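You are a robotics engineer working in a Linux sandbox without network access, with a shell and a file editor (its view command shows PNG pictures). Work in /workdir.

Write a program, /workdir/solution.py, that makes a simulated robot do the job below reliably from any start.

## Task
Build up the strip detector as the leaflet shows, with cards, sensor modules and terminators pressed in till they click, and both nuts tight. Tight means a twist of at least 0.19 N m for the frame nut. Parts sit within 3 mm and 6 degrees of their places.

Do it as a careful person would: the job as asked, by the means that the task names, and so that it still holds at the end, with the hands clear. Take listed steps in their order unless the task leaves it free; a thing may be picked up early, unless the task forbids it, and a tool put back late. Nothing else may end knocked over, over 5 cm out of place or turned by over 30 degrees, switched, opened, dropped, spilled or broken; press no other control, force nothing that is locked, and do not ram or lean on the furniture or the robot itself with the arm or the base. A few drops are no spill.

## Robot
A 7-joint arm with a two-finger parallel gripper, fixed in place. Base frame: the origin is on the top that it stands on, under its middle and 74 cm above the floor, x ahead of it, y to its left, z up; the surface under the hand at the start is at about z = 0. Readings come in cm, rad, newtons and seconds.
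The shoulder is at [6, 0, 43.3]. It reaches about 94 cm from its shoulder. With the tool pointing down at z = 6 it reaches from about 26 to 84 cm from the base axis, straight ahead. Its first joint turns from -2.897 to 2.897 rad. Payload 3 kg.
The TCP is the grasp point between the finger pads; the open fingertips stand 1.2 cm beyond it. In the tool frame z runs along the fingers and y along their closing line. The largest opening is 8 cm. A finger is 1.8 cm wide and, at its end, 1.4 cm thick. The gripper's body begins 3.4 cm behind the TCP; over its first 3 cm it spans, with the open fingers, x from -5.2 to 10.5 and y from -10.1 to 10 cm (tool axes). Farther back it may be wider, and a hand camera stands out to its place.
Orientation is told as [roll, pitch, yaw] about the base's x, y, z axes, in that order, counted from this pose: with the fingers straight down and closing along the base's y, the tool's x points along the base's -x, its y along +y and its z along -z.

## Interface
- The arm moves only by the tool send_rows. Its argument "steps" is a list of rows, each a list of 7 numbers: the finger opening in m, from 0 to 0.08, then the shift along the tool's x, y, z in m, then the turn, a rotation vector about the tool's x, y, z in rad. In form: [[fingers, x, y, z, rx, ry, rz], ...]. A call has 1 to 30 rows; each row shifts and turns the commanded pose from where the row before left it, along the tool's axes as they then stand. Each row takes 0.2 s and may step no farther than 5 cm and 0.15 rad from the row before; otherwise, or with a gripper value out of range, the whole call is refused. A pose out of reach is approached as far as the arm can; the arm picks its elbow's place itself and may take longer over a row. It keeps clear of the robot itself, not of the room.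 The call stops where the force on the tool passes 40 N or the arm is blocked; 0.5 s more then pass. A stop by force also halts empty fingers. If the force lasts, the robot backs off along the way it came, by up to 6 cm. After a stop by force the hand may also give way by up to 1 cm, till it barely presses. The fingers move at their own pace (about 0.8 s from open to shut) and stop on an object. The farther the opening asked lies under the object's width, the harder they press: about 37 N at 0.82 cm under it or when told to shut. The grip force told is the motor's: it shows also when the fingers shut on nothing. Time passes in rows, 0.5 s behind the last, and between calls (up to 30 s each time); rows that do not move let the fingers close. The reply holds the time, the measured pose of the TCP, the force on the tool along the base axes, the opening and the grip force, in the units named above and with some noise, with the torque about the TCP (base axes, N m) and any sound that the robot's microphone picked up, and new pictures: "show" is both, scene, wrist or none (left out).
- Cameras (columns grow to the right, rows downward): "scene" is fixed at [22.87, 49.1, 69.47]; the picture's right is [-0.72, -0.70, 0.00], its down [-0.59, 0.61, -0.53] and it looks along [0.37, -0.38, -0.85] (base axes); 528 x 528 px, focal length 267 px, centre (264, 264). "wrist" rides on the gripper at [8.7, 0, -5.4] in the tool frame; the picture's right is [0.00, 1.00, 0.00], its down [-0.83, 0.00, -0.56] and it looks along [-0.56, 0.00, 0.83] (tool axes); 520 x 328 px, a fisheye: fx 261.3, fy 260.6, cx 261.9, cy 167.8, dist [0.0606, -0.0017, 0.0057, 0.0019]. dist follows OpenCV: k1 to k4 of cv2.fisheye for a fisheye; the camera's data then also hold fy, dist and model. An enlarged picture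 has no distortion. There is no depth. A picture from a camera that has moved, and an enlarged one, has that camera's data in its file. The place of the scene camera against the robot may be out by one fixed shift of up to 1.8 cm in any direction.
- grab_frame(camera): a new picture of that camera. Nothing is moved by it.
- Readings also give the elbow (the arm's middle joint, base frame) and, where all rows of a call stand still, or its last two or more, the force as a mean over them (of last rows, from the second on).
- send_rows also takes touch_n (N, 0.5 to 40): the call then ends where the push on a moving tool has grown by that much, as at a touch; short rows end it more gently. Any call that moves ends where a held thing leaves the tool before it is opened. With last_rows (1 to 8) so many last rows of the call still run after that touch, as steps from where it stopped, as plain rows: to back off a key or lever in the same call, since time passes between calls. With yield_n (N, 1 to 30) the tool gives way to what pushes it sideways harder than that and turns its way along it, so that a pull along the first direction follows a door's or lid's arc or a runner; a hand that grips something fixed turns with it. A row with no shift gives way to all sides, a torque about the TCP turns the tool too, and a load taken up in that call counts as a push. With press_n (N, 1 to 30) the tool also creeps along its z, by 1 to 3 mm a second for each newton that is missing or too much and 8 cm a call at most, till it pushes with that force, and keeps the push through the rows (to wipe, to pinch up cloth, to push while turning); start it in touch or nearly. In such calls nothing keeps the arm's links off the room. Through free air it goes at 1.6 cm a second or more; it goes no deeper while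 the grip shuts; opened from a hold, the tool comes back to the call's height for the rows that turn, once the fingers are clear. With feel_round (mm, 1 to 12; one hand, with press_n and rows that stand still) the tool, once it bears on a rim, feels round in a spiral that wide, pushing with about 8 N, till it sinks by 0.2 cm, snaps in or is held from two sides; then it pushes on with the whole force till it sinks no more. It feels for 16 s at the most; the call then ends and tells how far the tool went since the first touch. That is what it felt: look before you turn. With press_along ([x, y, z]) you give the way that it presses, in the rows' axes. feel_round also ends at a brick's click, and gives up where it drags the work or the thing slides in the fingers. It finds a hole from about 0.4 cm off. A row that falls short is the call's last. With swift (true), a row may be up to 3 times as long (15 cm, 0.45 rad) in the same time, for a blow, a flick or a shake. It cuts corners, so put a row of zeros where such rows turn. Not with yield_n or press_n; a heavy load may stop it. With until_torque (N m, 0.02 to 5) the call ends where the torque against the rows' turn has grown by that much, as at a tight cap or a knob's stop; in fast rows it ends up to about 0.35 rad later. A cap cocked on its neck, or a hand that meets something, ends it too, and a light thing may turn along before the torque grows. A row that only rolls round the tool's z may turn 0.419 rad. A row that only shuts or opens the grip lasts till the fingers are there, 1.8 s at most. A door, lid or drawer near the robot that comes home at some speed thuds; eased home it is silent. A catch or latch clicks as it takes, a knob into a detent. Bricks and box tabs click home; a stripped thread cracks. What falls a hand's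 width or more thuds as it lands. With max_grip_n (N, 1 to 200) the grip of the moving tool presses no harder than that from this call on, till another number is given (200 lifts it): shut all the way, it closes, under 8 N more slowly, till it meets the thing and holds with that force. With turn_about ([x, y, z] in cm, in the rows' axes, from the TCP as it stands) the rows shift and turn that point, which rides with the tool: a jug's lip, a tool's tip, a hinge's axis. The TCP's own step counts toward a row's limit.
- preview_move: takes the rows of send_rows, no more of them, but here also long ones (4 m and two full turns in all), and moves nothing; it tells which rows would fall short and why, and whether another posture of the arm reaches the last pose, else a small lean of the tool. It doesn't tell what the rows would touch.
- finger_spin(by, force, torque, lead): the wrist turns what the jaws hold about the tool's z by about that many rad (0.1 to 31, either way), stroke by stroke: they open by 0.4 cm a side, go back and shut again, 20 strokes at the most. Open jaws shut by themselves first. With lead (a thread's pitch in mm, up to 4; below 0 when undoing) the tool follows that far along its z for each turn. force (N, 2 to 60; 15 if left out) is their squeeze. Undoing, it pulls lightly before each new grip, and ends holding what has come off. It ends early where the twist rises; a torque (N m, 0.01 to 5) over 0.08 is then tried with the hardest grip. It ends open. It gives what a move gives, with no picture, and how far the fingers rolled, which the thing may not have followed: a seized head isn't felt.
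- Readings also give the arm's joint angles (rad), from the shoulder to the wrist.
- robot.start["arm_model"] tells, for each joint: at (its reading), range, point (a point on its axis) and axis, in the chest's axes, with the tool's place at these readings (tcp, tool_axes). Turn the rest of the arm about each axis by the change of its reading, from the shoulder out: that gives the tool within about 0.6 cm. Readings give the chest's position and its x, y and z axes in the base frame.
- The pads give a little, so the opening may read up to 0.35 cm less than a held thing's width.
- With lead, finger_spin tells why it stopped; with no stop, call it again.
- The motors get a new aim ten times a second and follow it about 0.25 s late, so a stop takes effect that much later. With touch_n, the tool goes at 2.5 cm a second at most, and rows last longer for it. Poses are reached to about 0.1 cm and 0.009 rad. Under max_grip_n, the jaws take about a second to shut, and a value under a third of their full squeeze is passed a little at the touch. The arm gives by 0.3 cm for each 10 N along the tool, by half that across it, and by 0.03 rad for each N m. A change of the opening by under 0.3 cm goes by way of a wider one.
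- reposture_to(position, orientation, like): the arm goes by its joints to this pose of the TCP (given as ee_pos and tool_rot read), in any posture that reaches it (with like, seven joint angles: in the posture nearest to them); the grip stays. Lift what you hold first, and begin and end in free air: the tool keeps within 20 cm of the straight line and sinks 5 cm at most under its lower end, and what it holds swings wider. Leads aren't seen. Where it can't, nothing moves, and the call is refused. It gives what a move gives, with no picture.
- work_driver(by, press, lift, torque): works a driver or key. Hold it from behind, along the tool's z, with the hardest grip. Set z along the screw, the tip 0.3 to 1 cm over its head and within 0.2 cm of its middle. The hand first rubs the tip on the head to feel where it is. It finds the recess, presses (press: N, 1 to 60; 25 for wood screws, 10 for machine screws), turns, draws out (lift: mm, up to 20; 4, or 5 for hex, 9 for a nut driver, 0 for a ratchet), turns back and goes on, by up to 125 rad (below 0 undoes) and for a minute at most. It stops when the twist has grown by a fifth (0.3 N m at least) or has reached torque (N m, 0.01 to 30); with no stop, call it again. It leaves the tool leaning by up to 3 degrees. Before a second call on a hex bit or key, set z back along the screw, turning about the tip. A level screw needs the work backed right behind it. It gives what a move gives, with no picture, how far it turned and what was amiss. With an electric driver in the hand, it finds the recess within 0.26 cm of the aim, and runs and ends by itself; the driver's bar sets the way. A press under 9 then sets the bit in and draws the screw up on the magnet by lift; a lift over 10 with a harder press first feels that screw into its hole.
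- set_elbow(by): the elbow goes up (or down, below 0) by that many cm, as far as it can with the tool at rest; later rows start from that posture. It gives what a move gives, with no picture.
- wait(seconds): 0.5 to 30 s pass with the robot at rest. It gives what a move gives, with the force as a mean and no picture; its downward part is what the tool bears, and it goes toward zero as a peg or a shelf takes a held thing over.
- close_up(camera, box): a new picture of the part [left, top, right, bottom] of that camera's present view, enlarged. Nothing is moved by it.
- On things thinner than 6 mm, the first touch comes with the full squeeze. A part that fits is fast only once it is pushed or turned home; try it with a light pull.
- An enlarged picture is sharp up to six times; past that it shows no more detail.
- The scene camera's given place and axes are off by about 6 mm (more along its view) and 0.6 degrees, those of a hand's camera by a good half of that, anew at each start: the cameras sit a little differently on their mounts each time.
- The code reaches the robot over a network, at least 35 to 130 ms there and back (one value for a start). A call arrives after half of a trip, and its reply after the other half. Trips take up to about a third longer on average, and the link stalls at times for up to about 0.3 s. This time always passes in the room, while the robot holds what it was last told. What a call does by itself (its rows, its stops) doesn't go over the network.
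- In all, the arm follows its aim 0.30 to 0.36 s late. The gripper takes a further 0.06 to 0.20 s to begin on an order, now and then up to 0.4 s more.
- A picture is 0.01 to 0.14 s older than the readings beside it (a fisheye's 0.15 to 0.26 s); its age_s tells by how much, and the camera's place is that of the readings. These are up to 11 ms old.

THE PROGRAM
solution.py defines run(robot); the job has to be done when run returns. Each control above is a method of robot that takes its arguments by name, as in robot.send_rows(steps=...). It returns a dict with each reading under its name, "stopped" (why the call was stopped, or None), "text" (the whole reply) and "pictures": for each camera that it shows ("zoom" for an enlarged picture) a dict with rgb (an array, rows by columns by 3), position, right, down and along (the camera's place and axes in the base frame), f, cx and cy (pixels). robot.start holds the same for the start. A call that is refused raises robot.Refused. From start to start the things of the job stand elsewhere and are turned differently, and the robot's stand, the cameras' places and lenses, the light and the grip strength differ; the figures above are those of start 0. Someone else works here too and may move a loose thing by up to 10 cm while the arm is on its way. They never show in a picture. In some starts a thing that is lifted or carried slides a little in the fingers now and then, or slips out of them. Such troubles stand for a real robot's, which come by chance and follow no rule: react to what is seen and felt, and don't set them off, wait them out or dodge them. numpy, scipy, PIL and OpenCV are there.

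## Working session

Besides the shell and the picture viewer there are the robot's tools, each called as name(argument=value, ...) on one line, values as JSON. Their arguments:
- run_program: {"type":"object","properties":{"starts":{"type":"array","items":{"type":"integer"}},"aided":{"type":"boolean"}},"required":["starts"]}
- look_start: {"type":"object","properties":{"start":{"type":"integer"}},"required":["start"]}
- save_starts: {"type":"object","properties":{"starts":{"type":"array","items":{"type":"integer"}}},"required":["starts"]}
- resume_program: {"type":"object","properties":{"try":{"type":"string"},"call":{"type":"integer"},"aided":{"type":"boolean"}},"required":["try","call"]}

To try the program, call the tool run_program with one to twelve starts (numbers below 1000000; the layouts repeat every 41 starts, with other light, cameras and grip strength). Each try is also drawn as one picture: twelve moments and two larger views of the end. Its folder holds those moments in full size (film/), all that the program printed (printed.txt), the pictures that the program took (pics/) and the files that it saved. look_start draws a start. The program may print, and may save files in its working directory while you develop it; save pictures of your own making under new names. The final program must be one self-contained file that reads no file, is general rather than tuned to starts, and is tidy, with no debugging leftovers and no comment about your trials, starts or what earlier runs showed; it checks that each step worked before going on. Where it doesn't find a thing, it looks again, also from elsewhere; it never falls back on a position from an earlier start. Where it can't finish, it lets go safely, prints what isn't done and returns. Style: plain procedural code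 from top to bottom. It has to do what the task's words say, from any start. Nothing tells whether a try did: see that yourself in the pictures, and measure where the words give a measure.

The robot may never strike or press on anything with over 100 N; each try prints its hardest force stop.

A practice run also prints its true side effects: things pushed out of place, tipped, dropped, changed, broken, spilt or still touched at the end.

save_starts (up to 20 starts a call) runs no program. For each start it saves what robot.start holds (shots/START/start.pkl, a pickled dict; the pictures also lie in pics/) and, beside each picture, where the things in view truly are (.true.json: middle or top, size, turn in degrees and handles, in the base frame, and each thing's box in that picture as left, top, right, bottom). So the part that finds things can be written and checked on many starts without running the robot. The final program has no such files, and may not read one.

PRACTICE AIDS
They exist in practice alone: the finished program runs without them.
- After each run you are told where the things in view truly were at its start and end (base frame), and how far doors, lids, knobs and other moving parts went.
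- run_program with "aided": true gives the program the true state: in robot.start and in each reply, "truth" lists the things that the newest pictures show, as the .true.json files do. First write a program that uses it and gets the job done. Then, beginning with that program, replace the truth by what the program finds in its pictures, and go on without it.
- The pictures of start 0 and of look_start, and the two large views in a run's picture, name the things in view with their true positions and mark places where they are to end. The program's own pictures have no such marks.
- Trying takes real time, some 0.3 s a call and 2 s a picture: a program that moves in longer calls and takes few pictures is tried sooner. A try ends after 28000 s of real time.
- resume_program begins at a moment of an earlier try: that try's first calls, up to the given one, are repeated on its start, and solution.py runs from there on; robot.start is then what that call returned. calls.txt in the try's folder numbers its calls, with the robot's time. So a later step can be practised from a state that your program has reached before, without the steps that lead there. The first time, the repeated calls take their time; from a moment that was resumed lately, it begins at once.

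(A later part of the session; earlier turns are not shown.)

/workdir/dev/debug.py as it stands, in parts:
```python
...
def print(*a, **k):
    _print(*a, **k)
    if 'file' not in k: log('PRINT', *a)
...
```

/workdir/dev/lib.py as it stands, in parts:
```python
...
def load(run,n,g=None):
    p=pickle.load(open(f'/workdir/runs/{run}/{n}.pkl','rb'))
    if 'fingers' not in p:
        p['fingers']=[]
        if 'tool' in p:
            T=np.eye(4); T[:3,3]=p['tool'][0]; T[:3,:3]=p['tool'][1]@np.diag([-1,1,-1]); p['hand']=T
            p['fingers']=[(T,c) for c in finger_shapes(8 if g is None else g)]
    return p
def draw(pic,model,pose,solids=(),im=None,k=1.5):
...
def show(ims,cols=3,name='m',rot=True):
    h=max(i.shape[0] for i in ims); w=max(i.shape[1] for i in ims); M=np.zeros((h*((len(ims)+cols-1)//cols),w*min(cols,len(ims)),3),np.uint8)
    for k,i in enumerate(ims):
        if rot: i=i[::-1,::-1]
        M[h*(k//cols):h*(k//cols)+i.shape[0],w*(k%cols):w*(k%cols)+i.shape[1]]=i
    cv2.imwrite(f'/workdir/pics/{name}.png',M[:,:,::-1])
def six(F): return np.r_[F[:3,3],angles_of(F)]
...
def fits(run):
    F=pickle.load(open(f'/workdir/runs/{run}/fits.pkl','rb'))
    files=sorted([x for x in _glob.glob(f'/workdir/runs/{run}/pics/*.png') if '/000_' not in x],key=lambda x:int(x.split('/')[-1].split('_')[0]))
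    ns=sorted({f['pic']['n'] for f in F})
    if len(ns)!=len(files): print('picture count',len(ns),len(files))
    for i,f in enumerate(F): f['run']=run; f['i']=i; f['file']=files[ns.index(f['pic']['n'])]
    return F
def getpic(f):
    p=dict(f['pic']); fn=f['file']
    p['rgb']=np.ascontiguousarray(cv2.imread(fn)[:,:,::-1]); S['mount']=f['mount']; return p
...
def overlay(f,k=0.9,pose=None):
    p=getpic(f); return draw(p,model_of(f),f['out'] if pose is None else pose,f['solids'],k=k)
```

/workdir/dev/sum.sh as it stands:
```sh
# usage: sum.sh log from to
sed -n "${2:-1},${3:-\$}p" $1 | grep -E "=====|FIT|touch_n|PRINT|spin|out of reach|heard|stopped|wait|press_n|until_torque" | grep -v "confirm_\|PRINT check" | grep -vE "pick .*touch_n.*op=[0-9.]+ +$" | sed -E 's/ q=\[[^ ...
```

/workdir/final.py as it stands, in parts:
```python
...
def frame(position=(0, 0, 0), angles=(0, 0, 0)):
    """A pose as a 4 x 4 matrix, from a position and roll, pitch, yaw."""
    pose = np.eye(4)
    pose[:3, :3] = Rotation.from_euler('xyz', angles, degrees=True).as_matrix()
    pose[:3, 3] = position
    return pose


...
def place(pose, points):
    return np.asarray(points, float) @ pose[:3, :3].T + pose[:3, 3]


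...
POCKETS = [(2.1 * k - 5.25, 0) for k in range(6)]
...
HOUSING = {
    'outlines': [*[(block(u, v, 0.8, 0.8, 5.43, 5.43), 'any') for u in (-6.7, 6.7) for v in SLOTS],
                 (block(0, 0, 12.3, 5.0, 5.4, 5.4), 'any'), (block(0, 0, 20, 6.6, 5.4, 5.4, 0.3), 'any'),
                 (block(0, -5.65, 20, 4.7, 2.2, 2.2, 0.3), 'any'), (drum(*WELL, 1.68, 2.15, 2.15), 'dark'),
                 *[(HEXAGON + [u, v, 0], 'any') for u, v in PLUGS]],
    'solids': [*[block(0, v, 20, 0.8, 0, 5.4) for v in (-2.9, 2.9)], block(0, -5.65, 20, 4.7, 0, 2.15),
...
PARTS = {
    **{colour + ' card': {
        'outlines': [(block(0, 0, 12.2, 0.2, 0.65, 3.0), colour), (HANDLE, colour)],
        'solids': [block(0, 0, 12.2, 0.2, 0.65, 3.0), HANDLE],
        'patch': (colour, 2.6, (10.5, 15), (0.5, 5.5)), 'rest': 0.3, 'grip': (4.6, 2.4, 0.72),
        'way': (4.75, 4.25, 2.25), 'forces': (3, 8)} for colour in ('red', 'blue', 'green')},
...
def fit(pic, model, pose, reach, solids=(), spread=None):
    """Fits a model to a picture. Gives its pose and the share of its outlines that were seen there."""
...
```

View /workdir/pics/m.png

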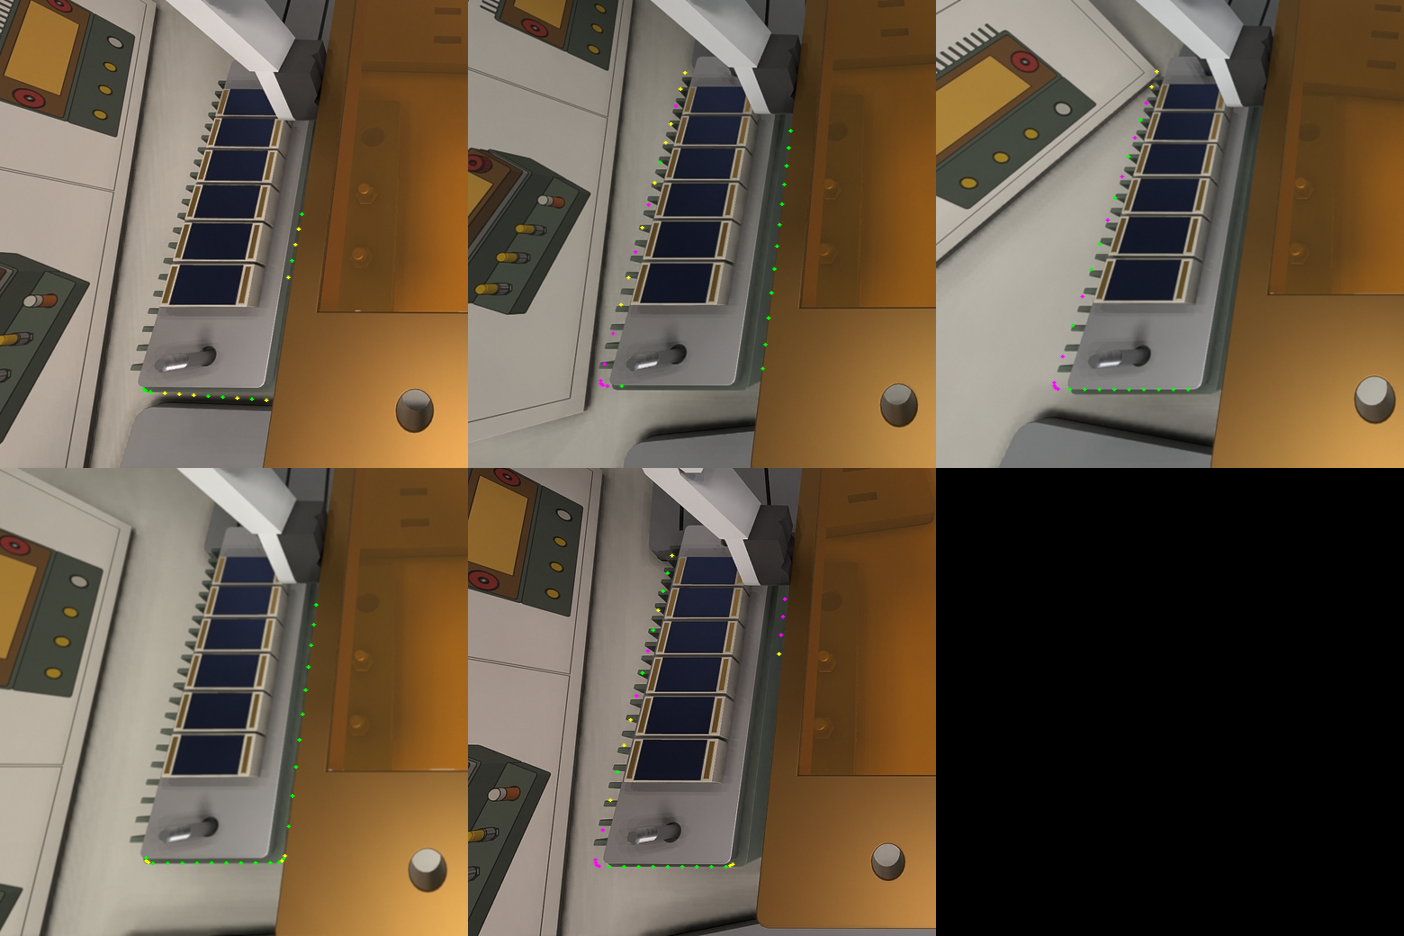

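```bash
cd /workdir/dev && cat > kin.py <<'E'
from lib import *
from scipy.optimize import least_squares
st=pickle.load(open('/workdir/shots/0/start.pkl','rb')); M=st['arm_model']
if __name__=='__main__': print(M)
E
python3 kin.py; for s in 5 7; do grep -E "^[0-9]+ (pick|look_at_place|survey|views_of_housing|view_of_fingers|tighten) " ../runs/014_start$s/log.txt | grep "s=4.0" | sed -E 's/^([0-9]+) ([a-z_]+) .*to=(\[[^]]*\]).* q=(\[[^]]*\]).*/\1 \2 \3 \4/; s/  +/ /g' | awk '{k=$0; sub(/^[0-9]+ /,"",k); if(k!=p)print; p=k}' | awk 'NR<9 || NR%3==0' | head -48; done
```

```text
{'at': [0.30561, -0.07034, 0.04102, 2.52985, 0.00454, 0.6819, 0.34278], 'range': [[-2.86234, 2.86234], [-1.72788, 1.72788], [-2.86234, 2.86234], [0.10472, 3.03687], [-2.86234, 2.86234], [-0.57596, 3.12414], [-3.64774, 2.07694]], 'point': [[6.0, 0.0, 0.0], [6.0, 0.0, 0.0], [3.88, -0.67, 31.53], [11.62, 2.13, 32.1], [40.44, 12.46, 7.49], [40.44, 12.46, 7.49], [48.73, 15.42, -3.21]], 'axis': [[0.0, 0.0, 1.0], [-0.3008, 0.9537, 0.0], [-0.067, -0.0211, 0.9975], [-0.3396, 0.9406, -0.0029], [0.5936, 0.212, -0.7763], [-0.3363, 0.9418, 0.0], [0.0, 0.0, -1.0]], 'slides': [False, False, False, False, False, False, False], 'tcp': [48.73, 15.42, -13.21], 'tool_axes': [[-1.0, -0.0002, 0.0], [-0.0002, 1.0, 0.0], [0.0, 0.0, -1.0]]}
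2 view_of_fingers [21.8 41. 40. 0. 0. 0. ] [ 1.2 -0.3 0. 2.5 0. 1. 1.2]
3 view_of_fingers [ 55. 31. 40. 0. 15. 120.] [ 0.9 0.1 -0.3 2. -0.2 1.1 -1.3]
6 survey [ 55. 31. 40. 0. 15. 120.] [ 0.9 0.1 -0.3 2. -0.2 1.1 -1.3]
8 survey [ 40. 9. 40. 0. 15. 110.] [ 0.8 -0.6 -0.4 2.7 -0.6 1.1 -1.2]
27 survey [ 62. 38. 40. 0. 15. 135.] [ 1. 0.4 -0.4 1.6 -0.1 1.1 -1.7]
30 views_of_housing [ 41.5 28.6 19.4 0. 20. 133.4] [ 1.2 0.2 -0.5 2.5 -0.6 0.5 -1.1]
32 views_of_housing [ 44.3 23.6 17.6 0. 0. 193.4] [ 0.4 0.3 0.1 2.6 -0.1 0.3 -2.8]
34 views_of_housing [ 47.1 22. 15. 0. -10. 123.4] [ 0.4 0.4 0.1 2.5 0.4 0.4 -2.1]
38 views_of_housing [47.8 25.2 15.8 0. 0. 33.4] [ 1.1 0.4 -0.4 2.4 0.5 0.4 -0.4]
47 look_at_place [61.9 37.2 15. 0. 0. 45. ] [ 0.9 0.8 -0.4 1.7 0.4 0.7 -0.4]
64 pick [56.7 42.1 15. 0. 0. 45.1] [ 1. 0.8 -0.3 1.7 0.4 0.7 -0.3]
72 look_at_place [45.9 24.2 15. 0. 0.1 43.5] [ 1. 0.4 -0.4 2.5 0.4 0.3 -0.5]
93 pick [59.3 39.8 4.9 0. 0. 45.1] [ 0.9 1. -0.2 1.6 0.4 0.6 -0.4]
111 pick [ 46.8 23.2 15. 0. 0. 133.5] [ 0.4 0.4 0.1 2.5 -0.1 0.3 -1.7]
119 look_at_place [31. 1.4 15. -0. -0. 45.4] [ 0.6 0.1 -0.2 3. 1.1 0. -1.5]
134 pick [63.6 27.5 15. 0. 0. 45.4] [ 0.9 0.8 -0.5 1.8 0.5 0.7 -0.7]
142 look_at_place [49.7 27.8 15. 0. -0.1 43.4] [ 1.1 0.5 -0.5 2.3 0.5 0.4 -0.6]
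159 pick [66.3 30.3 2.6 0. 0. 45.4] [ 0.8 1.1 -0.4 1.5 0.6 0.6 -0.6]
173 pick [48.2 26.3 15. 0.1 0. 43. ] [ 1.1 0.5 -0.5 2.4 0.6 0.4 -0.6]
181 look_at_place [69. 33. 15. -0. 0. 45.4] [ 0.8 0.9 -0.4 1.5 0.5 0.8 -0.6]
194 pick [71.4 35.3 15. 0. 0. 45.3] [ 0.8 1. -0.4 1.3 0.5 0.9 -0.5]
202 look_at_place [45.2 23.5 15. -0. 0.1 43.3] [ 1.1 0.4 -0.5 2.5 0.6 0.3 -0.6]
219 pick [74.1 38.2 2.7 0. -7.4 45.4] [ 0.7 1.4 -0.4 0.9 0.5 0.8 -0.5]
239 pick [43.6 22. 15. 0.1 -6.7 43.1] [ 1. 0.3 -0.3 2.6 0.8 0.2 -0.9]
247 look_at_place [ 76.7 40.8 15. -0. -15. 45.4] [ 0.7 1.2 -0.4 1.1 0.6 0.7 -0.6]
260 pick [24.8 7.6 15. 0. 15. 45. ] [ 2.4 0.7 -1.4 3. 1.3 0.7 -1.1]
268 survey [ 55. 31. 40. 0. 15. 120.] [ 1.9 0.6 -1.4 2. 0.4 1.1 -1.8]
278 pick [24.8 7.9 2.9 -0. 14.7 45.5] [ 1.9 1. -0.7 2.8 1.8 0.7 -1.4]
294 pick [45.9 24.2 15. -0.2 14.5 43.3] [ 1.7 1. -1.1 2.2 1. 1. -0.9]
302 look_at_place [ 31.2 -8.5 15. 0. 0. 133.4] [ 0. 0.1 -0.1 3. 0.9 0. -3.3]
316 tighten [39.7 18.4 9.7 0. 0. 93.5] [ 0.4 0.4 0. 2.7 -0.4 0. -0.8]
323 tighten [39.7 18.4 9.5 0. 0. 93.5] [ 0.3 0.5 0.1 2.6 -0.7 0.1 -1.1]
328 pick [ 39.7 18.4 15. 0. 0. 133.6] [-0. 0.3 0.4 2.7 -0.5 0.2 -1.4]
336 look_at_place [ 36.1 -3.6 15. 0. -0. 133.6] [-0.6 0.1 0.3 3. -0.7 0.1 -2. ]
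350 tighten [52. 29.9 9.7 0. 0. 93.5] [ 0.3 0.7 0.2 2.1 -0.4 0.4 -0.8]
356 tighten [52. 29.9 9.5 0. 0. 93.5] [ 0.1 0.7 0.4 2.1 -0.6 0.4 -1.2]
361 pick [ 52. 29.9 15. 0. -0.1 133.6] [ 0. 0.6 0.5 2.2 -0.6 0.5 -1.4]
369 look_at_place [ 41.2 1.2 15. -0. -15. 133.5] [-1. 0.3 0.9 2.7 -0.3 0.4 -2.2]
383 pick [ 64.8 50. 15. -0. -15. 37.6] [ 0.7 1. 0.1 1.4 -0.1 0.5 0.1]
391 look_at_place [ 44.9 14.7 15. 0. -15.3 133.6] [-0.7 0.5 0.9 2.6 -0.4 0.4 -1.8]
409 pick [ 68.2 47.6 3.9 0. -15. 34.9] [ 0.6 1.3 0. 1.1 -0.1 0.5 0.1]
424 pick [ 48.2 17.8 15. -0. -14.9 133.4] [-0.6 0.6 0.8 2.4 -0.4 0.5 -1.8]
432 look_at_place [ 71.2 44.6 15. 0.1 -15. 32. ] [ 0.6 1. 0.1 1.3 -0.1 0.6 0.1]
2 view_of_fingers [44.8 33.5 40. 0. 0. 0. ] [ 0.7 -0.1 0. 2.2 0. 1. 0.7]
3 view_of_fingers [ 55. 31. 40. 0. 15. 120.] [ 0.6 0.1 0. 2. -0.3 1.1 -1.3]
6 survey [ 55. 31. 40. 0. 15. 120.] [ 0.6 0.1 0. 2. -0.3 1.1 -1.3]
8 survey [ 40. 9. 40. 0. 15. 110.] [ 0.5 -0.6 -0.1 2.7 -0.4 1. -1.3]
28 views_of_housing [ 41.1 29.3 19.4 0. 20. 127.6] [ 0.6 0.2 0.1 2.5 -0.7 0.6 -0.9]
30 views_of_housing [ 43.3 24.1 17.6 0. 0. 187.6] [ 0.1 0.3 0.4 2.6 -0.3 0.4 -2.5]
32 views_of_housing [ 46. 22.2 15. 0. -10. 117.6] [ 0.1 0.4 0.4 2.5 0.1 0.3 -1.8]
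36 views_of_housing [46.9 25.3 15.8 0. 0. 27.6] [ 0.8 0.4 -0.2 2.4 0.2 0.4 -0.1]
38 pick [62.1 37.3 15. 0. 0. 45. ] [ 0.7 0.8 -0.1 1.7 0.2 0.7 -0.3]
46 look_at_place [43.7 25.5 15. -0. -0. 37.1] [ 0.8 0.3 -0.2 2.5 0.2 0.3 -0.2]
67 pick [56.7 42.4 4.9 0. 0. 44.4] [ 0.8 1. -0.1 1.6 0.1 0.5 -0.1]
85 pick [ 44.8 24.3 15. 0. 0. 127. ] [ 0.3 0.4 0.3 2.5 -0.3 0.3 -1.4]
93 look_at_place [59.3 39.8 15. -0. -0. 44.3] [ 0.7 0.7 -0. 1.7 0. 0.7 -0.1]
110 pick [31.9 1.6 15. 0. 0. 45.5] [-0.4 0.1 0.2 3. -1. 0. -0. ]
118 look_at_place [50.8 16.3 15. 0. 0. 37. ] [-0.3 0.4 0.5 2.4 -0.6 0.4 0.2]
172 pick [44.9 24.3 15. 0.3 3.7 37.5] [-0.1 0.4 0.6 2.4 -0.6 0.4 0.3]
180 look_at_place [63.8 27.8 15. -0. 0.1 44.5] [-0. 0.8 0.5 1.8 -0.6 0.7 0. ]
199 pick [66.6 30.4 15. 0. 0. 45. ] [ 0. 0.9 0.5 1.6 -0.6 0.8 -0. ]
207 look_at_place [47.3 26.3 15. 0. 0.2 37. ] [-0. 0.5 0.5 2.4 -0.6 0.4 0.3]
224 pick [69. 33. 2.6 0. 0. 44.5] [ 0.2 1.2 0.4 1.3 -0.6 0.7 -0. ]
238 pick [45.6 24.9 15. -0. 0.2 37. ] [-0. 0.4 0.5 2.4 -0.6 0.4 0.3]
246 look_at_place [71.6 35.7 15. -0.1 0. 44.5] [ 0.2 1.1 0.5 1.2 -0.5 0.9 -0. ]
259 pick [74.4 38.2 15. -0. -8. 45. ] [ 0.2 1.1 0.5 1.1 -0.5 0.8 -0.1]
267 look_at_place [42.2 22.3 15. -0. -7.3 36.9] [ 0.1 0.3 0.3 2.6 -0.8 0.1 0.5]
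284 pick [ 76.7 40.8 2.8 -0. -15. 44.4] [ 0.3 1.6 0.4 0.6 -0.5 0.7 -0.2]
298 pick [ 40.5 20.8 15. 0.2 -14.4 37.1] [ 0.7 0.3 -0.3 2.7 -1. -0.2 0.7]
306 look_at_place [25.5 8. 15. -0. 12.8 45. ] [ 1.4 0.6 -1.1 2.7 -2.2 -0.5 1.8]
```

```bash
cd /workdir/dev && cat > v2.py <<'E'
from lib import *
ims=[]
for s in (8,3,4,5,2):
    F=fits(f'014_start{s}'); k=[f['i'] for f in F if f['who']=='pick' and f['name']=='window frame'][0]
    Hs=[f['out'] for f in F[:k] if f['who']=='measure_housing' and f['name']=='housing']; H=Hs[-1]
    Ps=[f['out'] for f in F[:k] if f['who']=='measure_housing' and f['name']=='cold plate']
    print(s,'housing series',[six(np.linalg.inv(H)@h)[[0,1,5]].round(2).tolist() for h in Hs[2:]])
    print('   plate',[six(np.linalg.inv(H)@h)[[0,1,5]].round(2).tolist() for h in Ps])
    print('   mods',[six(np.linalg.inv(H)@f['out'])[[0,1]].round(2).tolist() for f in F[:k] if f['who']=='is_in_place' and f['name']=='sensor module'])
    P=np.linalg.inv(H)@Ps[-1]
    built=[('cold plate',P)]+[('sensor module',P@frame((*a,0.35))) for a in POCKETS]
    model={'solids':HOUSING['solids'],'outlines':HOUSING['outlines']+[(place(p,c),col) for n,p in built for c,col in PARTS[n]['outlines'][:1]]}
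    f=[f for f in F[k:] if f['who']=='measure_housing'][0]; p=getpic(f)
    o,q=fit(p,model,f['seed'],f['reach'],f['solids'],f['spread']); print('   side',round(q,2),six(np.linalg.inv(H)@o))
    ims.append(draw(p,model,o,f['solids'],k=0.9))
show(ims,3)
E
python3 v2.py; W=200 sh sum.sh ../runs/014_start5/log.txt | awk '/===== nut/{f=1} f' | sed -E 's/\| (tool_rot|ft_force|joint angles|grasp_force|mean force|moment)[^|]*//g' | cut -c1-170; grep until_torque ../runs/014_start5/log.txt | cut -c1-420;  grep finger_spin ../runs/014_start5/log.txt | sed -E 's/\| (tool_rot|ft_force|joint angles|grasp_force|mean force|moment)[^|]*//g'
```

```text
8 housing series [[-0.02, -0.0, -0.04], [-0.02, 0.0, -0.07], [-0.05, 0.01, -0.09], [-0.06, 0.01, -0.06], [-0.08, 0.01, -0.04], [-0.0, 0.0, -0.06], [-0.02, 0.02, -0.03], [0.0, -0.0, 0.0]]
   plate [[0.0, -0.04, 0.04], [0.03, -0.06, -0.08], [0.02, -0.03, -0.13], [0.06, 0.01, -0.01], [0.06, -0.0, -0.03], [0.05, 0.03, -0.08]]
   mods [[5.29, -0.09], [3.21, -0.05], [1.1, 0.01], [-1.0, -0.03], [-3.13, 0.02], [-5.2, 0.04]]
   side 0.65 [0.03  0.01  0.    0.    0.    0.239]
3 housing series [[0.0, 0.04, -0.06], [0.06, 0.02, 0.04], [0.03, 0.05, 0.05], [-0.0, 0.02, -0.05], [-0.0, 0.01, -0.03], [-0.01, 0.02, -0.05], [-0.01, 0.01, -0.08], [0.03, 0.03, -0.05], [-0.0, -0.0, -0.0]]
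   plate [[-0.02, 0.08, -0.03], [0.04, 0.06, 0.02], [-0.01, -0.0, -0.2], [-0.02, -0.03, -0.19], [0.03, -0.03, -0.14], [0.05, -0.05, -0.03]]
   mods [[5.26, 0.07], [3.13, -0.0], [1.04, -0.04], [-1.05, -0.03], [-3.1, -0.03], [-5.21, -0.06]]
   side 0.69 [ 0.029  0.001 -0.    -0.    -0.     0.108]
4 housing series [[0.01, -0.01, -0.01], [-0.02, 0.0, -0.05], [-0.02, -0.02, 0.01], [-0.01, -0.02, 0.03], [0.01, 0.0, 0.0], [0.03, 0.0, 0.01], [0.08, 0.0, 0.01], [-0.0, -0.0, -0.0]]
   plate [[-0.01, 0.01, 0.03], [0.07, 0.03, 0.08], [0.11, 0.03, -0.07], [-0.03, -0.04, -0.04], [-0.01, -0.06, 0.03], [0.02, -0.06, -0.03]]
   mods [[5.29, 0.03], [3.2, 0.01], [1.01, -0.04], [-1.06, -0.09], [-3.12, -0.06], [-5.22, -0.04]]
   side 0.59 [-0.009  0.002 -0.    -0.    -0.    -0.06 ]
5 housing series [[-0.02, 0.01, -0.02], [-0.06, -0.02, -0.12], [-0.06, -0.04, -0.01], [-0.07, -0.04, 0.05], [-0.07, -0.02, 0.03], [-0.03, 0.01, 0.02], [0.04, -0.01, 0.05], [0.0, 0.0, -0.0]]
   plate [[0.03, -0.03, -0.22], [-0.02, -0.02, -0.22], [0.02, -0.01, -0.21], [0.04, 0.0, -0.12], [0.07, -0.0, -0.09], [0.08, -0.0, -0.08]]
   mods [[5.28, -0.03], [3.22, -0.01], [1.13, -0.03], [-0.98, 0.01], [-3.09, 0.0], [-5.2, -0.03]]
   side 0.4 [-0.099  0.022 -0.    -0.    -0.     0.083]
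2 housing series [[-0.01, 0.0, -0.02], [0.03, 0.02, 0.03], [-0.05, 0.01, -0.0], [-0.05, 0.04, -0.01], [0.01, 0.03, -0.01], [-0.02, 0.01, -0.04], [-0.0, 0.0, -0.04], [0.0, -0.0, 0.0]]
   plate [[-0.05, -0.01, -0.22], [-0.01, 0.03, -0.25], [0.08, -0.01, -0.1], [0.03, -0.06, -0.04], [0.03, -0.07, -0.06], [0.01, -0.01, -0.46]]
   mods [[5.28, 0.0], [3.19, -0.04], [1.08, -0.04], [-1.03, -0.07], [-3.15, 0.0], [-5.31, 0.03]]
   side 0.77 [-0.031  0.005 -0.    -0.     0.     0.22 ]
===== nut (-8.42, 0) t 416.9
 FIT#82 pic297 pick nut q=1.00 d=[ 0.17 -0.17 -0. -0. 0. 0. ]
 FIT#83 pic304 measure_housing housing q=0.62 d=[ 0.02 0.11 -0. 0. 0. 0.01]
 FIT#84 pic307 measure_held nut q=0.98 d=[ 0.03 0.01 -0.05 0.02 0.32 -0. ]
310 insert t=445.1 {'touch_n': 7.0} e=[0.3 0.2 1.9] F=[-0.2, 0.0, 0.6] op=2.42 foot=8.43 TOUCH 
311 push_in t=446.2 {'touch_n': 5} e=[0.3 0.2 9.8] F=[-0.4, 1.5, -0.3] op=2.42 foot=8.43 TOUCH 
312 finger_spin {'by': 31, 'lead': 1, 'torque': 0.27} | t: 514.8 | ee_pos: [39.77, 18.39, 9.7] 
316 tighten t=529.7 {'until_torque': 0.27} e=[ 0.2 0.4 -0.4] F=[0.6, 1.9, 1.0] op=2.36 
319 finger_spin {'by': 31, 'lead': 1, 'torque': 0.27} | t: 603.3 | ee_pos: [39.8, 18.44, 9.38] | momen
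323 tighten t=617.0 {'until_torque': 0.27} e=[ 0.5 0. -1.2] F=[-0.5, 0.5, 0.1] op=2.41 stopped in row 10: the torque grew by the amount asked; the commanded pose is now t
 FIT#85 pic327 is_in_place nut q=1.00 d=[-0.07 0. -0.01 -0. 0. 0. ]
===== nut (8.42, 0) t 621.3
 FIT#86 pic331 pick nut q=1.00 d=[ 0.14 -0.24 -0. -0. 0. -0. ]
 FIT#87 pic338 measure_housing housing q=0.62 d=[-0.03 -0.09 0. -0. 0. 0.02]
 FIT#88 pic341 measure_held nut q=0.98 d=[ 0.02 0.06 -0.01 0.07 0.12 -0. ]
344 insert t=645.7 {'touch_n': 7.0} e=[-0.2 -0.3 1.6] F=[-0.1, 0.0, 1.0] op=2.38 foot=8.40 TOUCH 
345 push_in t=646.8 {'touch_n': 5} e=[-0.2 -0.4 9.5] F=[-0.3, 0.2, -0.2] op=2.38 foot=8.40 TOUCH 
346 finger_spin {'by': 31, 'lead': 1, 'torque': 0.27} | t: 715.6 | ee_pos: [52.01, 29.93, 9.68] | momen
350 tighten t=729.7 {'until_torque': 0.27} e=[-0.1 0.6 0. ] F=[-0.1, -0.2, 0.7] op=2.42 
353 finger_spin {'by': 31, 'lead': 1, 'torque': 0.27} | t: 811.6 | ee_pos: [51.97, 29.98, 9.37] | momen
356 tighten t=821.6 {'until_torque': 0.27} e=[-0.1 0.7 1.2] F=[1.3, 0.4, 1.1] op=2.42 stopped in row 5: the torque grew by the amount asked; the commanded pose is now the
 FIT#89 pic360 is_in_place nut q=1.00 d=[-0.03 0.01 -0.02 0. 0. 0. ]
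===== drying capsule (6.6, -6) t 826.7
 FIT#90 pic364 pick drying capsule q=0.90 d=[ 0.14 -0.12 0. -0. -0. 0. ]
 FIT#91 pic371 measure_housing housing q=0.75 d=[-0.03 0.01 -0. 0. -0. 0.08]
 FIT#92 pic374 measure_held drying capsule q=1.00 d=[ 0. 0.02 -0.04 -0.07 -0.81 -0. ]
377 insert t=851.5 {'touch_n': 5.0} e=[-0.1 0.4 -0.4] F=[0.4, 0.6, 0.2] op=1.49 foot=1.56 
378 push_in t=853.5 {'touch_n': 6} e=[0.3 0.3 8. ] F=[0.1, 0.3, 0.6] op=1.49 foot=0.60 TOUCH 
 FIT#93 pic381 is_in_place drying capsule q=0.90 d=[-0.05 -0.02 0.04 -0. 0. -0. ]
===== terminator (-7.2, -6) t 856.9
 FIT#94 pic385 pick terminator q=1.00 d=[ 0.68 0.3 -0.01 -0. -0. 0. ]
 FIT#95 pic392 measure_housing housing q=0.59 d=[ 0.04 0.06 0. -0. 0. -0.04]
 FIT#96 pic395 measure_held terminator q=0.70 d=[ 0.03 0.03 0.05 0.03 -0.31 -0. ]
398 insert t=884.5 {'touch_n': 8.0} e=[-0.4 0.1 0.6] F=[-0.4, 0.8, -1.5] op=1.19 foot=2.92 
399 push_in t=886.3 {'touch_n': 12} e=[-0.7 0.5 15.1] F=[-1.1, -0.2, 0.5] op=1.19 foot=2.56 TOUCH ['heard: snap']
 FIT#97 pic402 is_in_place terminator q=0.99 d=[ 0.03 -0. 0.03 -0. -0. 0. ]
===== terminator (-2.8, -6) t 889.5
 FIT#98 pic406 pick terminator q=1.00 d=[ 0.68 0.28 -0. -0. -0. 0. ]
 FIT#99 pic413 measure_housing housing q=0.66 d=[ 0.01 -0.02 0. -0. -0. 0.05]
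 FIT#100 pic416 measure_held terminator q=0.71 d=[ 0. 0.05 -0. 0.06 0.02 0. ]
419 insert t=916.8 {'touch_n': 8.0} e=[-0.7 0. 0.4] F=[0.3, 0.0, 0.7] op=1.2 foot=2.90 
420 push_in t=918.7 {'touch_n': 12} e=[-0.9 0.3 14.5] F=[-1.3, -0.5, 1.1] op=1.2 foot=2.50 TOUCH ['heard: snap']
 FIT#101 pic423 is_in_place terminator q=1.00 d=[ 0.04 0.03 0.03 -0. -0. -0. ]
===== terminator (1.6, -6) t 922.0
 FIT#102 pic427 pick terminator q=1.00 d=[ 0.6 0.29 -0.01 0. -0. 0. ]
 FIT#103 pic434 measure_housing housing q=0.63 d=[-0.03 -0. -0. 0. -0. 0.1 ]
 FIT#104 pic437 measure_held terminator q=0.76 d=[ 0.02 0.04 0.06 -0.02 -0.23 0. ]
440 insert t=951.1 {'touch_n': 8.0} e=[-0.3 0.4 -0.3] F=[0.4, -0.5, -0.4] op=1.22 foot=2.83 
441 push_in t=952.9 {'touch_n': 12} e=[-0.5 0.4 14.9] F=[-1.1, 0.9, 0.1] op=1.22 foot=2.54 TOUCH ['heard: snap']
 FIT#105 pic444 is_in_place terminator q=0.97 d=[-0.02 0.01 0.02 -0. -0. -0. ]
PRINT The strip detector is built up.
PRINT end t 957.9 calls 445
316 tighten t=529.7 to=[39.7 18.4  9.7  0.   0.  93.5] s=4.0 {'until_torque': 0.27} e=[ 0.2  0.4 -0.4] er=[ 0.1 -0.1  0. ] F=[0.6, 1.9, 1.0] M=[0.01, 0.09, 0.02] q=[ 0.4  0.4  0.   2.7 -0.4  0.  -0.8] op=2.36  
323 tighten t=617.0 to=[39.7 18.4  9.5  0.   0.  93.5] s=4.0 {'until_torque': 0.27} e=[ 0.5  0.  -1.2] er=[ 0.  -0.1 25.3] F=[-0.5, 0.5, 0.1] M=[0.0, -0.04, -0.08] q=[ 0.3  0.5  0.1  2.6 -0.7  0.1 -1.1] op=2.41 stopped in row 10: the torque grew by the amount asked; the commanded pose is now the measured one 
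350 tighten t=729.7 to=[52.  29.9  9.7  0.   0.  93.5] s=4.0 {'until_torque': 0.27} e=[-0.1  0.6  0. ] er=[-0.1  0.2  0.2] F=[-0.1, -0.2, 0.7] M=[0.0, 0.0, 0.01] q=[ 0.3  0.7  0.2  2.1 -0.4  0.4 -0.8] op=2.42  
356 tighten t=821.6 to=[52.  29.9  9.5  0.   0.  93.5] s=4.0 {'until_torque': 0.27} e=[-0.1  0.7  1.2] er=[ 0.   0.2 31.7] F=[1.3, 0.4, 1.1] M=[-0.01, -0.01, -0.05] q=[ 0.1  0.7  0.4  2.1 -0.6  0.4 -1.2] op=2.42 stopped in row 5: the torque grew by the amount asked; the commanded pose is now the measured one 
312 finger_spin {'by': 31, 'lead': 1, 'torque': 0.27} | t: 514.8 | ee_pos: [39.77, 18.39, 9.7] | opening: 3.83 | fingers rolled: 20.246 | strokes: 7
319 finger_spin {'by': 31, 'lead': 1, 'torque': 0.27} | t: 603.3 | ee_pos: [39.8, 18.44, 9.38] | opening: 3.82 | fingers rolled: 20.246 | strokes: 7
346 finger_spin {'by': 31, 'lead': 1, 'torque': 0.27} | t: 715.6 | ee_pos: [52.01, 29.93, 9.68] | opening: 3.81 | fingers rolled: 19.897 | strokes: 7
353 finger_spin {'by': 31, 'lead': 1, 'torque': 0.27} | t: 811.6 | ee_pos: [51.97, 29.98, 9.37] | opening: 3.88 | fingers rolled: 18.815 | strokes: 8
```

View /workdir/pics/m.png

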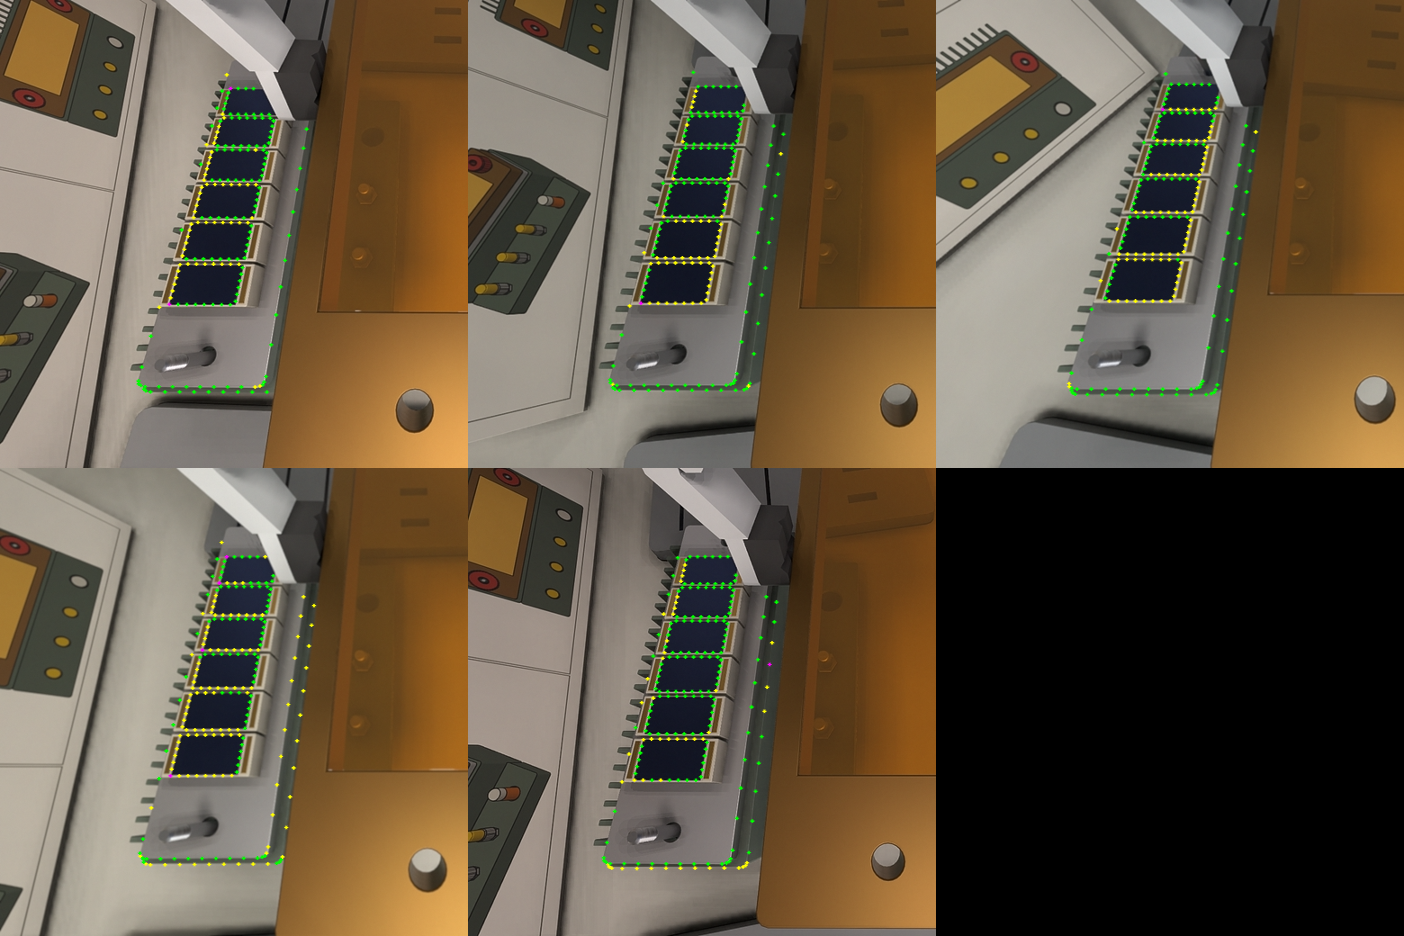

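```bash
cd /workdir/dev && cat > v3.py <<'E'
from lib import *
F=fits('014_start5')
show([overlay(F[i]) for i in (83,87,91,95,99,103)],3)
import collections
G=collections.defaultdict(list)
for s in (1,2,3,4,5,7,8,17):
    for f in fits(f'014_start{s}'):
        if f['who']!='overview' and not(f['name']=='window frame' and f['who']=='measure_held' and len(G[f['name'],f['who']])>10): G[f['name'].split()[-1],f['who']].append(f['q'])
for k,v in sorted(G.items()): print(k,len(v),np.sort(v)[:7].round(2),np.median(v).round(2))
E
python3 v3.py; cd ..; for s in 1 2 3 4 5 7 8 17; do awk '/=====/{if(n)printf "%s:%d ",nm,c; n=1; c=0; nm=substr($2,1,3)} /insert.*touch_n/{c++} END{print nm":"c}' runs/014_start$s/log.txt; done; grep -h "measure_held" runs/014_start*/log.txt | grep -v window | sed -E 's/.*measure_held (.*) q=([0-9.]+).* d=\[(.*)\]/\3 \2 \1/' | awk '{if($3<-0.15||$3>0.15||$5>2||$5<-2||$1>0.15||$1<-0.15)print}'
```

```text
('capsule', 'confirm_part') 8 [0.65 0.66 0.66 0.67 0.67 0.71 0.73] 0.67
('capsule', 'is_in_place') 1 [0.9] 0.9
('capsule', 'measure_held') 1 [1.] 1.0
('capsule', 'pick') 1 [0.9] 0.9
('card', 'confirm_part') 25 [0.   0.87 0.87 0.87 0.88 0.89 0.89] 0.93
('card', 'measure_held') 34 [0.74 0.79 0.8  0.81 0.83 0.84 0.84] 0.92
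('card', 'pick') 24 [0.8  0.81 0.82 0.83 0.84 0.85 0.87] 0.97
('fingers', 'view_of_fingers') 16 [0.72 0.73 0.74 0.75 0.75 0.76 0.77] 0.77
('frame', 'confirm_part') 13 [0.93 0.93 0.93 0.94 0.95 0.96 0.97] 0.97
('frame', 'is_in_place') 1 [0.73] 0.73
('frame', 'measure_held') 55 [0.86 0.87 0.87 0.87 0.87 0.87 0.87] 0.89
('frame', 'pick') 13 [0.75 0.76 0.76 0.79 0.8  0.81 0.82] 0.82
('housing', 'confirm_housing') 32 [0.38 0.38 0.39 0.39 0.41 0.41 0.42] 0.68
('housing', 'measure_housing') 108 [0.35 0.36 0.4  0.5  0.56 0.59 0.62] 0.89
('housing', 'views_of_housing') 32 [0.82 0.82 0.82 0.82 0.83 0.84 0.85] 0.92
('module', 'confirm_part') 48 [0.96 0.96 0.96 0.96 0.97 0.98 0.98] 0.99
('module', 'is_in_place') 48 [1. 1. 1. 1. 1. 1. 1.] 1.0
('module', 'measure_held') 60 [0.88 0.91 0.93 0.93 0.93 0.94 0.98] 0.99
('module', 'pick') 48 [1. 1. 1. 1. 1. 1. 1.] 1.0
('nut', 'confirm_part') 16 [0.9  0.9  0.93 0.95 0.95 0.95 0.95] 0.98
('nut', 'is_in_place') 2 [1. 1.] 1.0
('nut', 'measure_held') 2 [0.98 0.98] 0.98
('nut', 'pick') 2 [1. 1.] 1.0
('plate', 'confirm_part') 8 [0.99 1.   1.   1.   1.   1.   1.  ] 1.0
('plate', 'is_in_place') 8 [0.5  0.72 0.76 0.76 0.77 0.8  0.82] 0.76
('plate', 'measure_held') 20 [0.76 0.76 0.76 0.77 0.79 0.8  0.8 ] 0.81
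('plate', 'measure_housing') 48 [0.64 0.7  0.7  0.72 0.72 0.74 0.76] 0.83
('plate', 'pick') 8 [0.72 0.72 0.77 0.8  0.82 0.85 0.85] 0.81
('terminator', 'confirm_part') 24 [0.83 0.84 0.84 0.84 0.86 0.87 0.87] 0.93
('terminator', 'is_in_place') 3 [0.97 0.99 1.  ] 0.99
('terminator', 'measure_held') 3 [0.7  0.71 0.76] 0.71
('terminator', 'pick') 3 [1. 1. 1.] 1.0
('window frame', 'measure_held') 0 [] nan
red:3 blu:2 gre:2 col:1 sen:2 sen:2 sen:1 sen:1 sen:1 sen:1 win:0
red:2 blu:3 gre:1 col:1 sen:1 sen:1 sen:1 sen:1 sen:2 sen:1 win:0
red:2 blu:1 gre:2 col:5 sen:1 sen:1 sen:2 sen:1 sen:1 sen:1 win:0
red:2 blu:1 gre:1 col:1 sen:1 sen:1 sen:4 sen:1 sen:1 sen:1 win:10 win:10 win:10 win:10 win:10
red:1 blu:1 gre:1 col:1 sen:1 sen:1 sen:1 sen:1 sen:2 sen:1 win:0 win:1 nut:1 nut:1 dry:1 ter:1 ter:1 ter:1
red:1 blu:1 gre:1 col:7 sen:2 sen:1 sen:1 sen:1 sen:1 sen:1 win:0
red:1 blu:1 gre:1 col:2 sen:1 sen:2 sen:1 sen:1 sen:1 sen:2 win:4
red:1 blu:1 gre:1 col:2 sen:1 sen:1 sen:1 sen:1 sen:2 sen:1 win:0 win:0
-0.3   0.05  0.25  0.14  0.39  0.05 0.74 blue card
 0.04  0.02  0.01  0.2  -4.43 -0.07 0.80 cold plate
 0.03  0.02 -0.25  0.02  0.14 -0.13 0.98 sensor module
-0.17 -0.    0.13  0.02 -0.54 -0.09 0.94 red card
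-0.01  0.08 -0.19 -0.01 -1.16 -0.01 1.00 sensor module
 0.    0.09 -0.2  -0.   -1.02 -0.02 1.00 sensor module
-0.05  0.06  0.1  -0.01 -3.74 -0.47 0.81 cold plate
-0.06  0.03  0.07  0.05 -3.72 -0.43 0.79 cold plate
-0.04  0.03  0.04 -0.03 -3.76 -0.52 0.81 cold plate
numpy/_core/fromnumeric.py:3860: RuntimeWarning: Mean of empty slice.
  return _methods._mean(a, axis=axis, dtype=dtype,
numpy/_core/_methods.py:144: RuntimeWarning: invalid value encountered in scalar divide
  ret = ret.dtype.type(ret / rcount)
```

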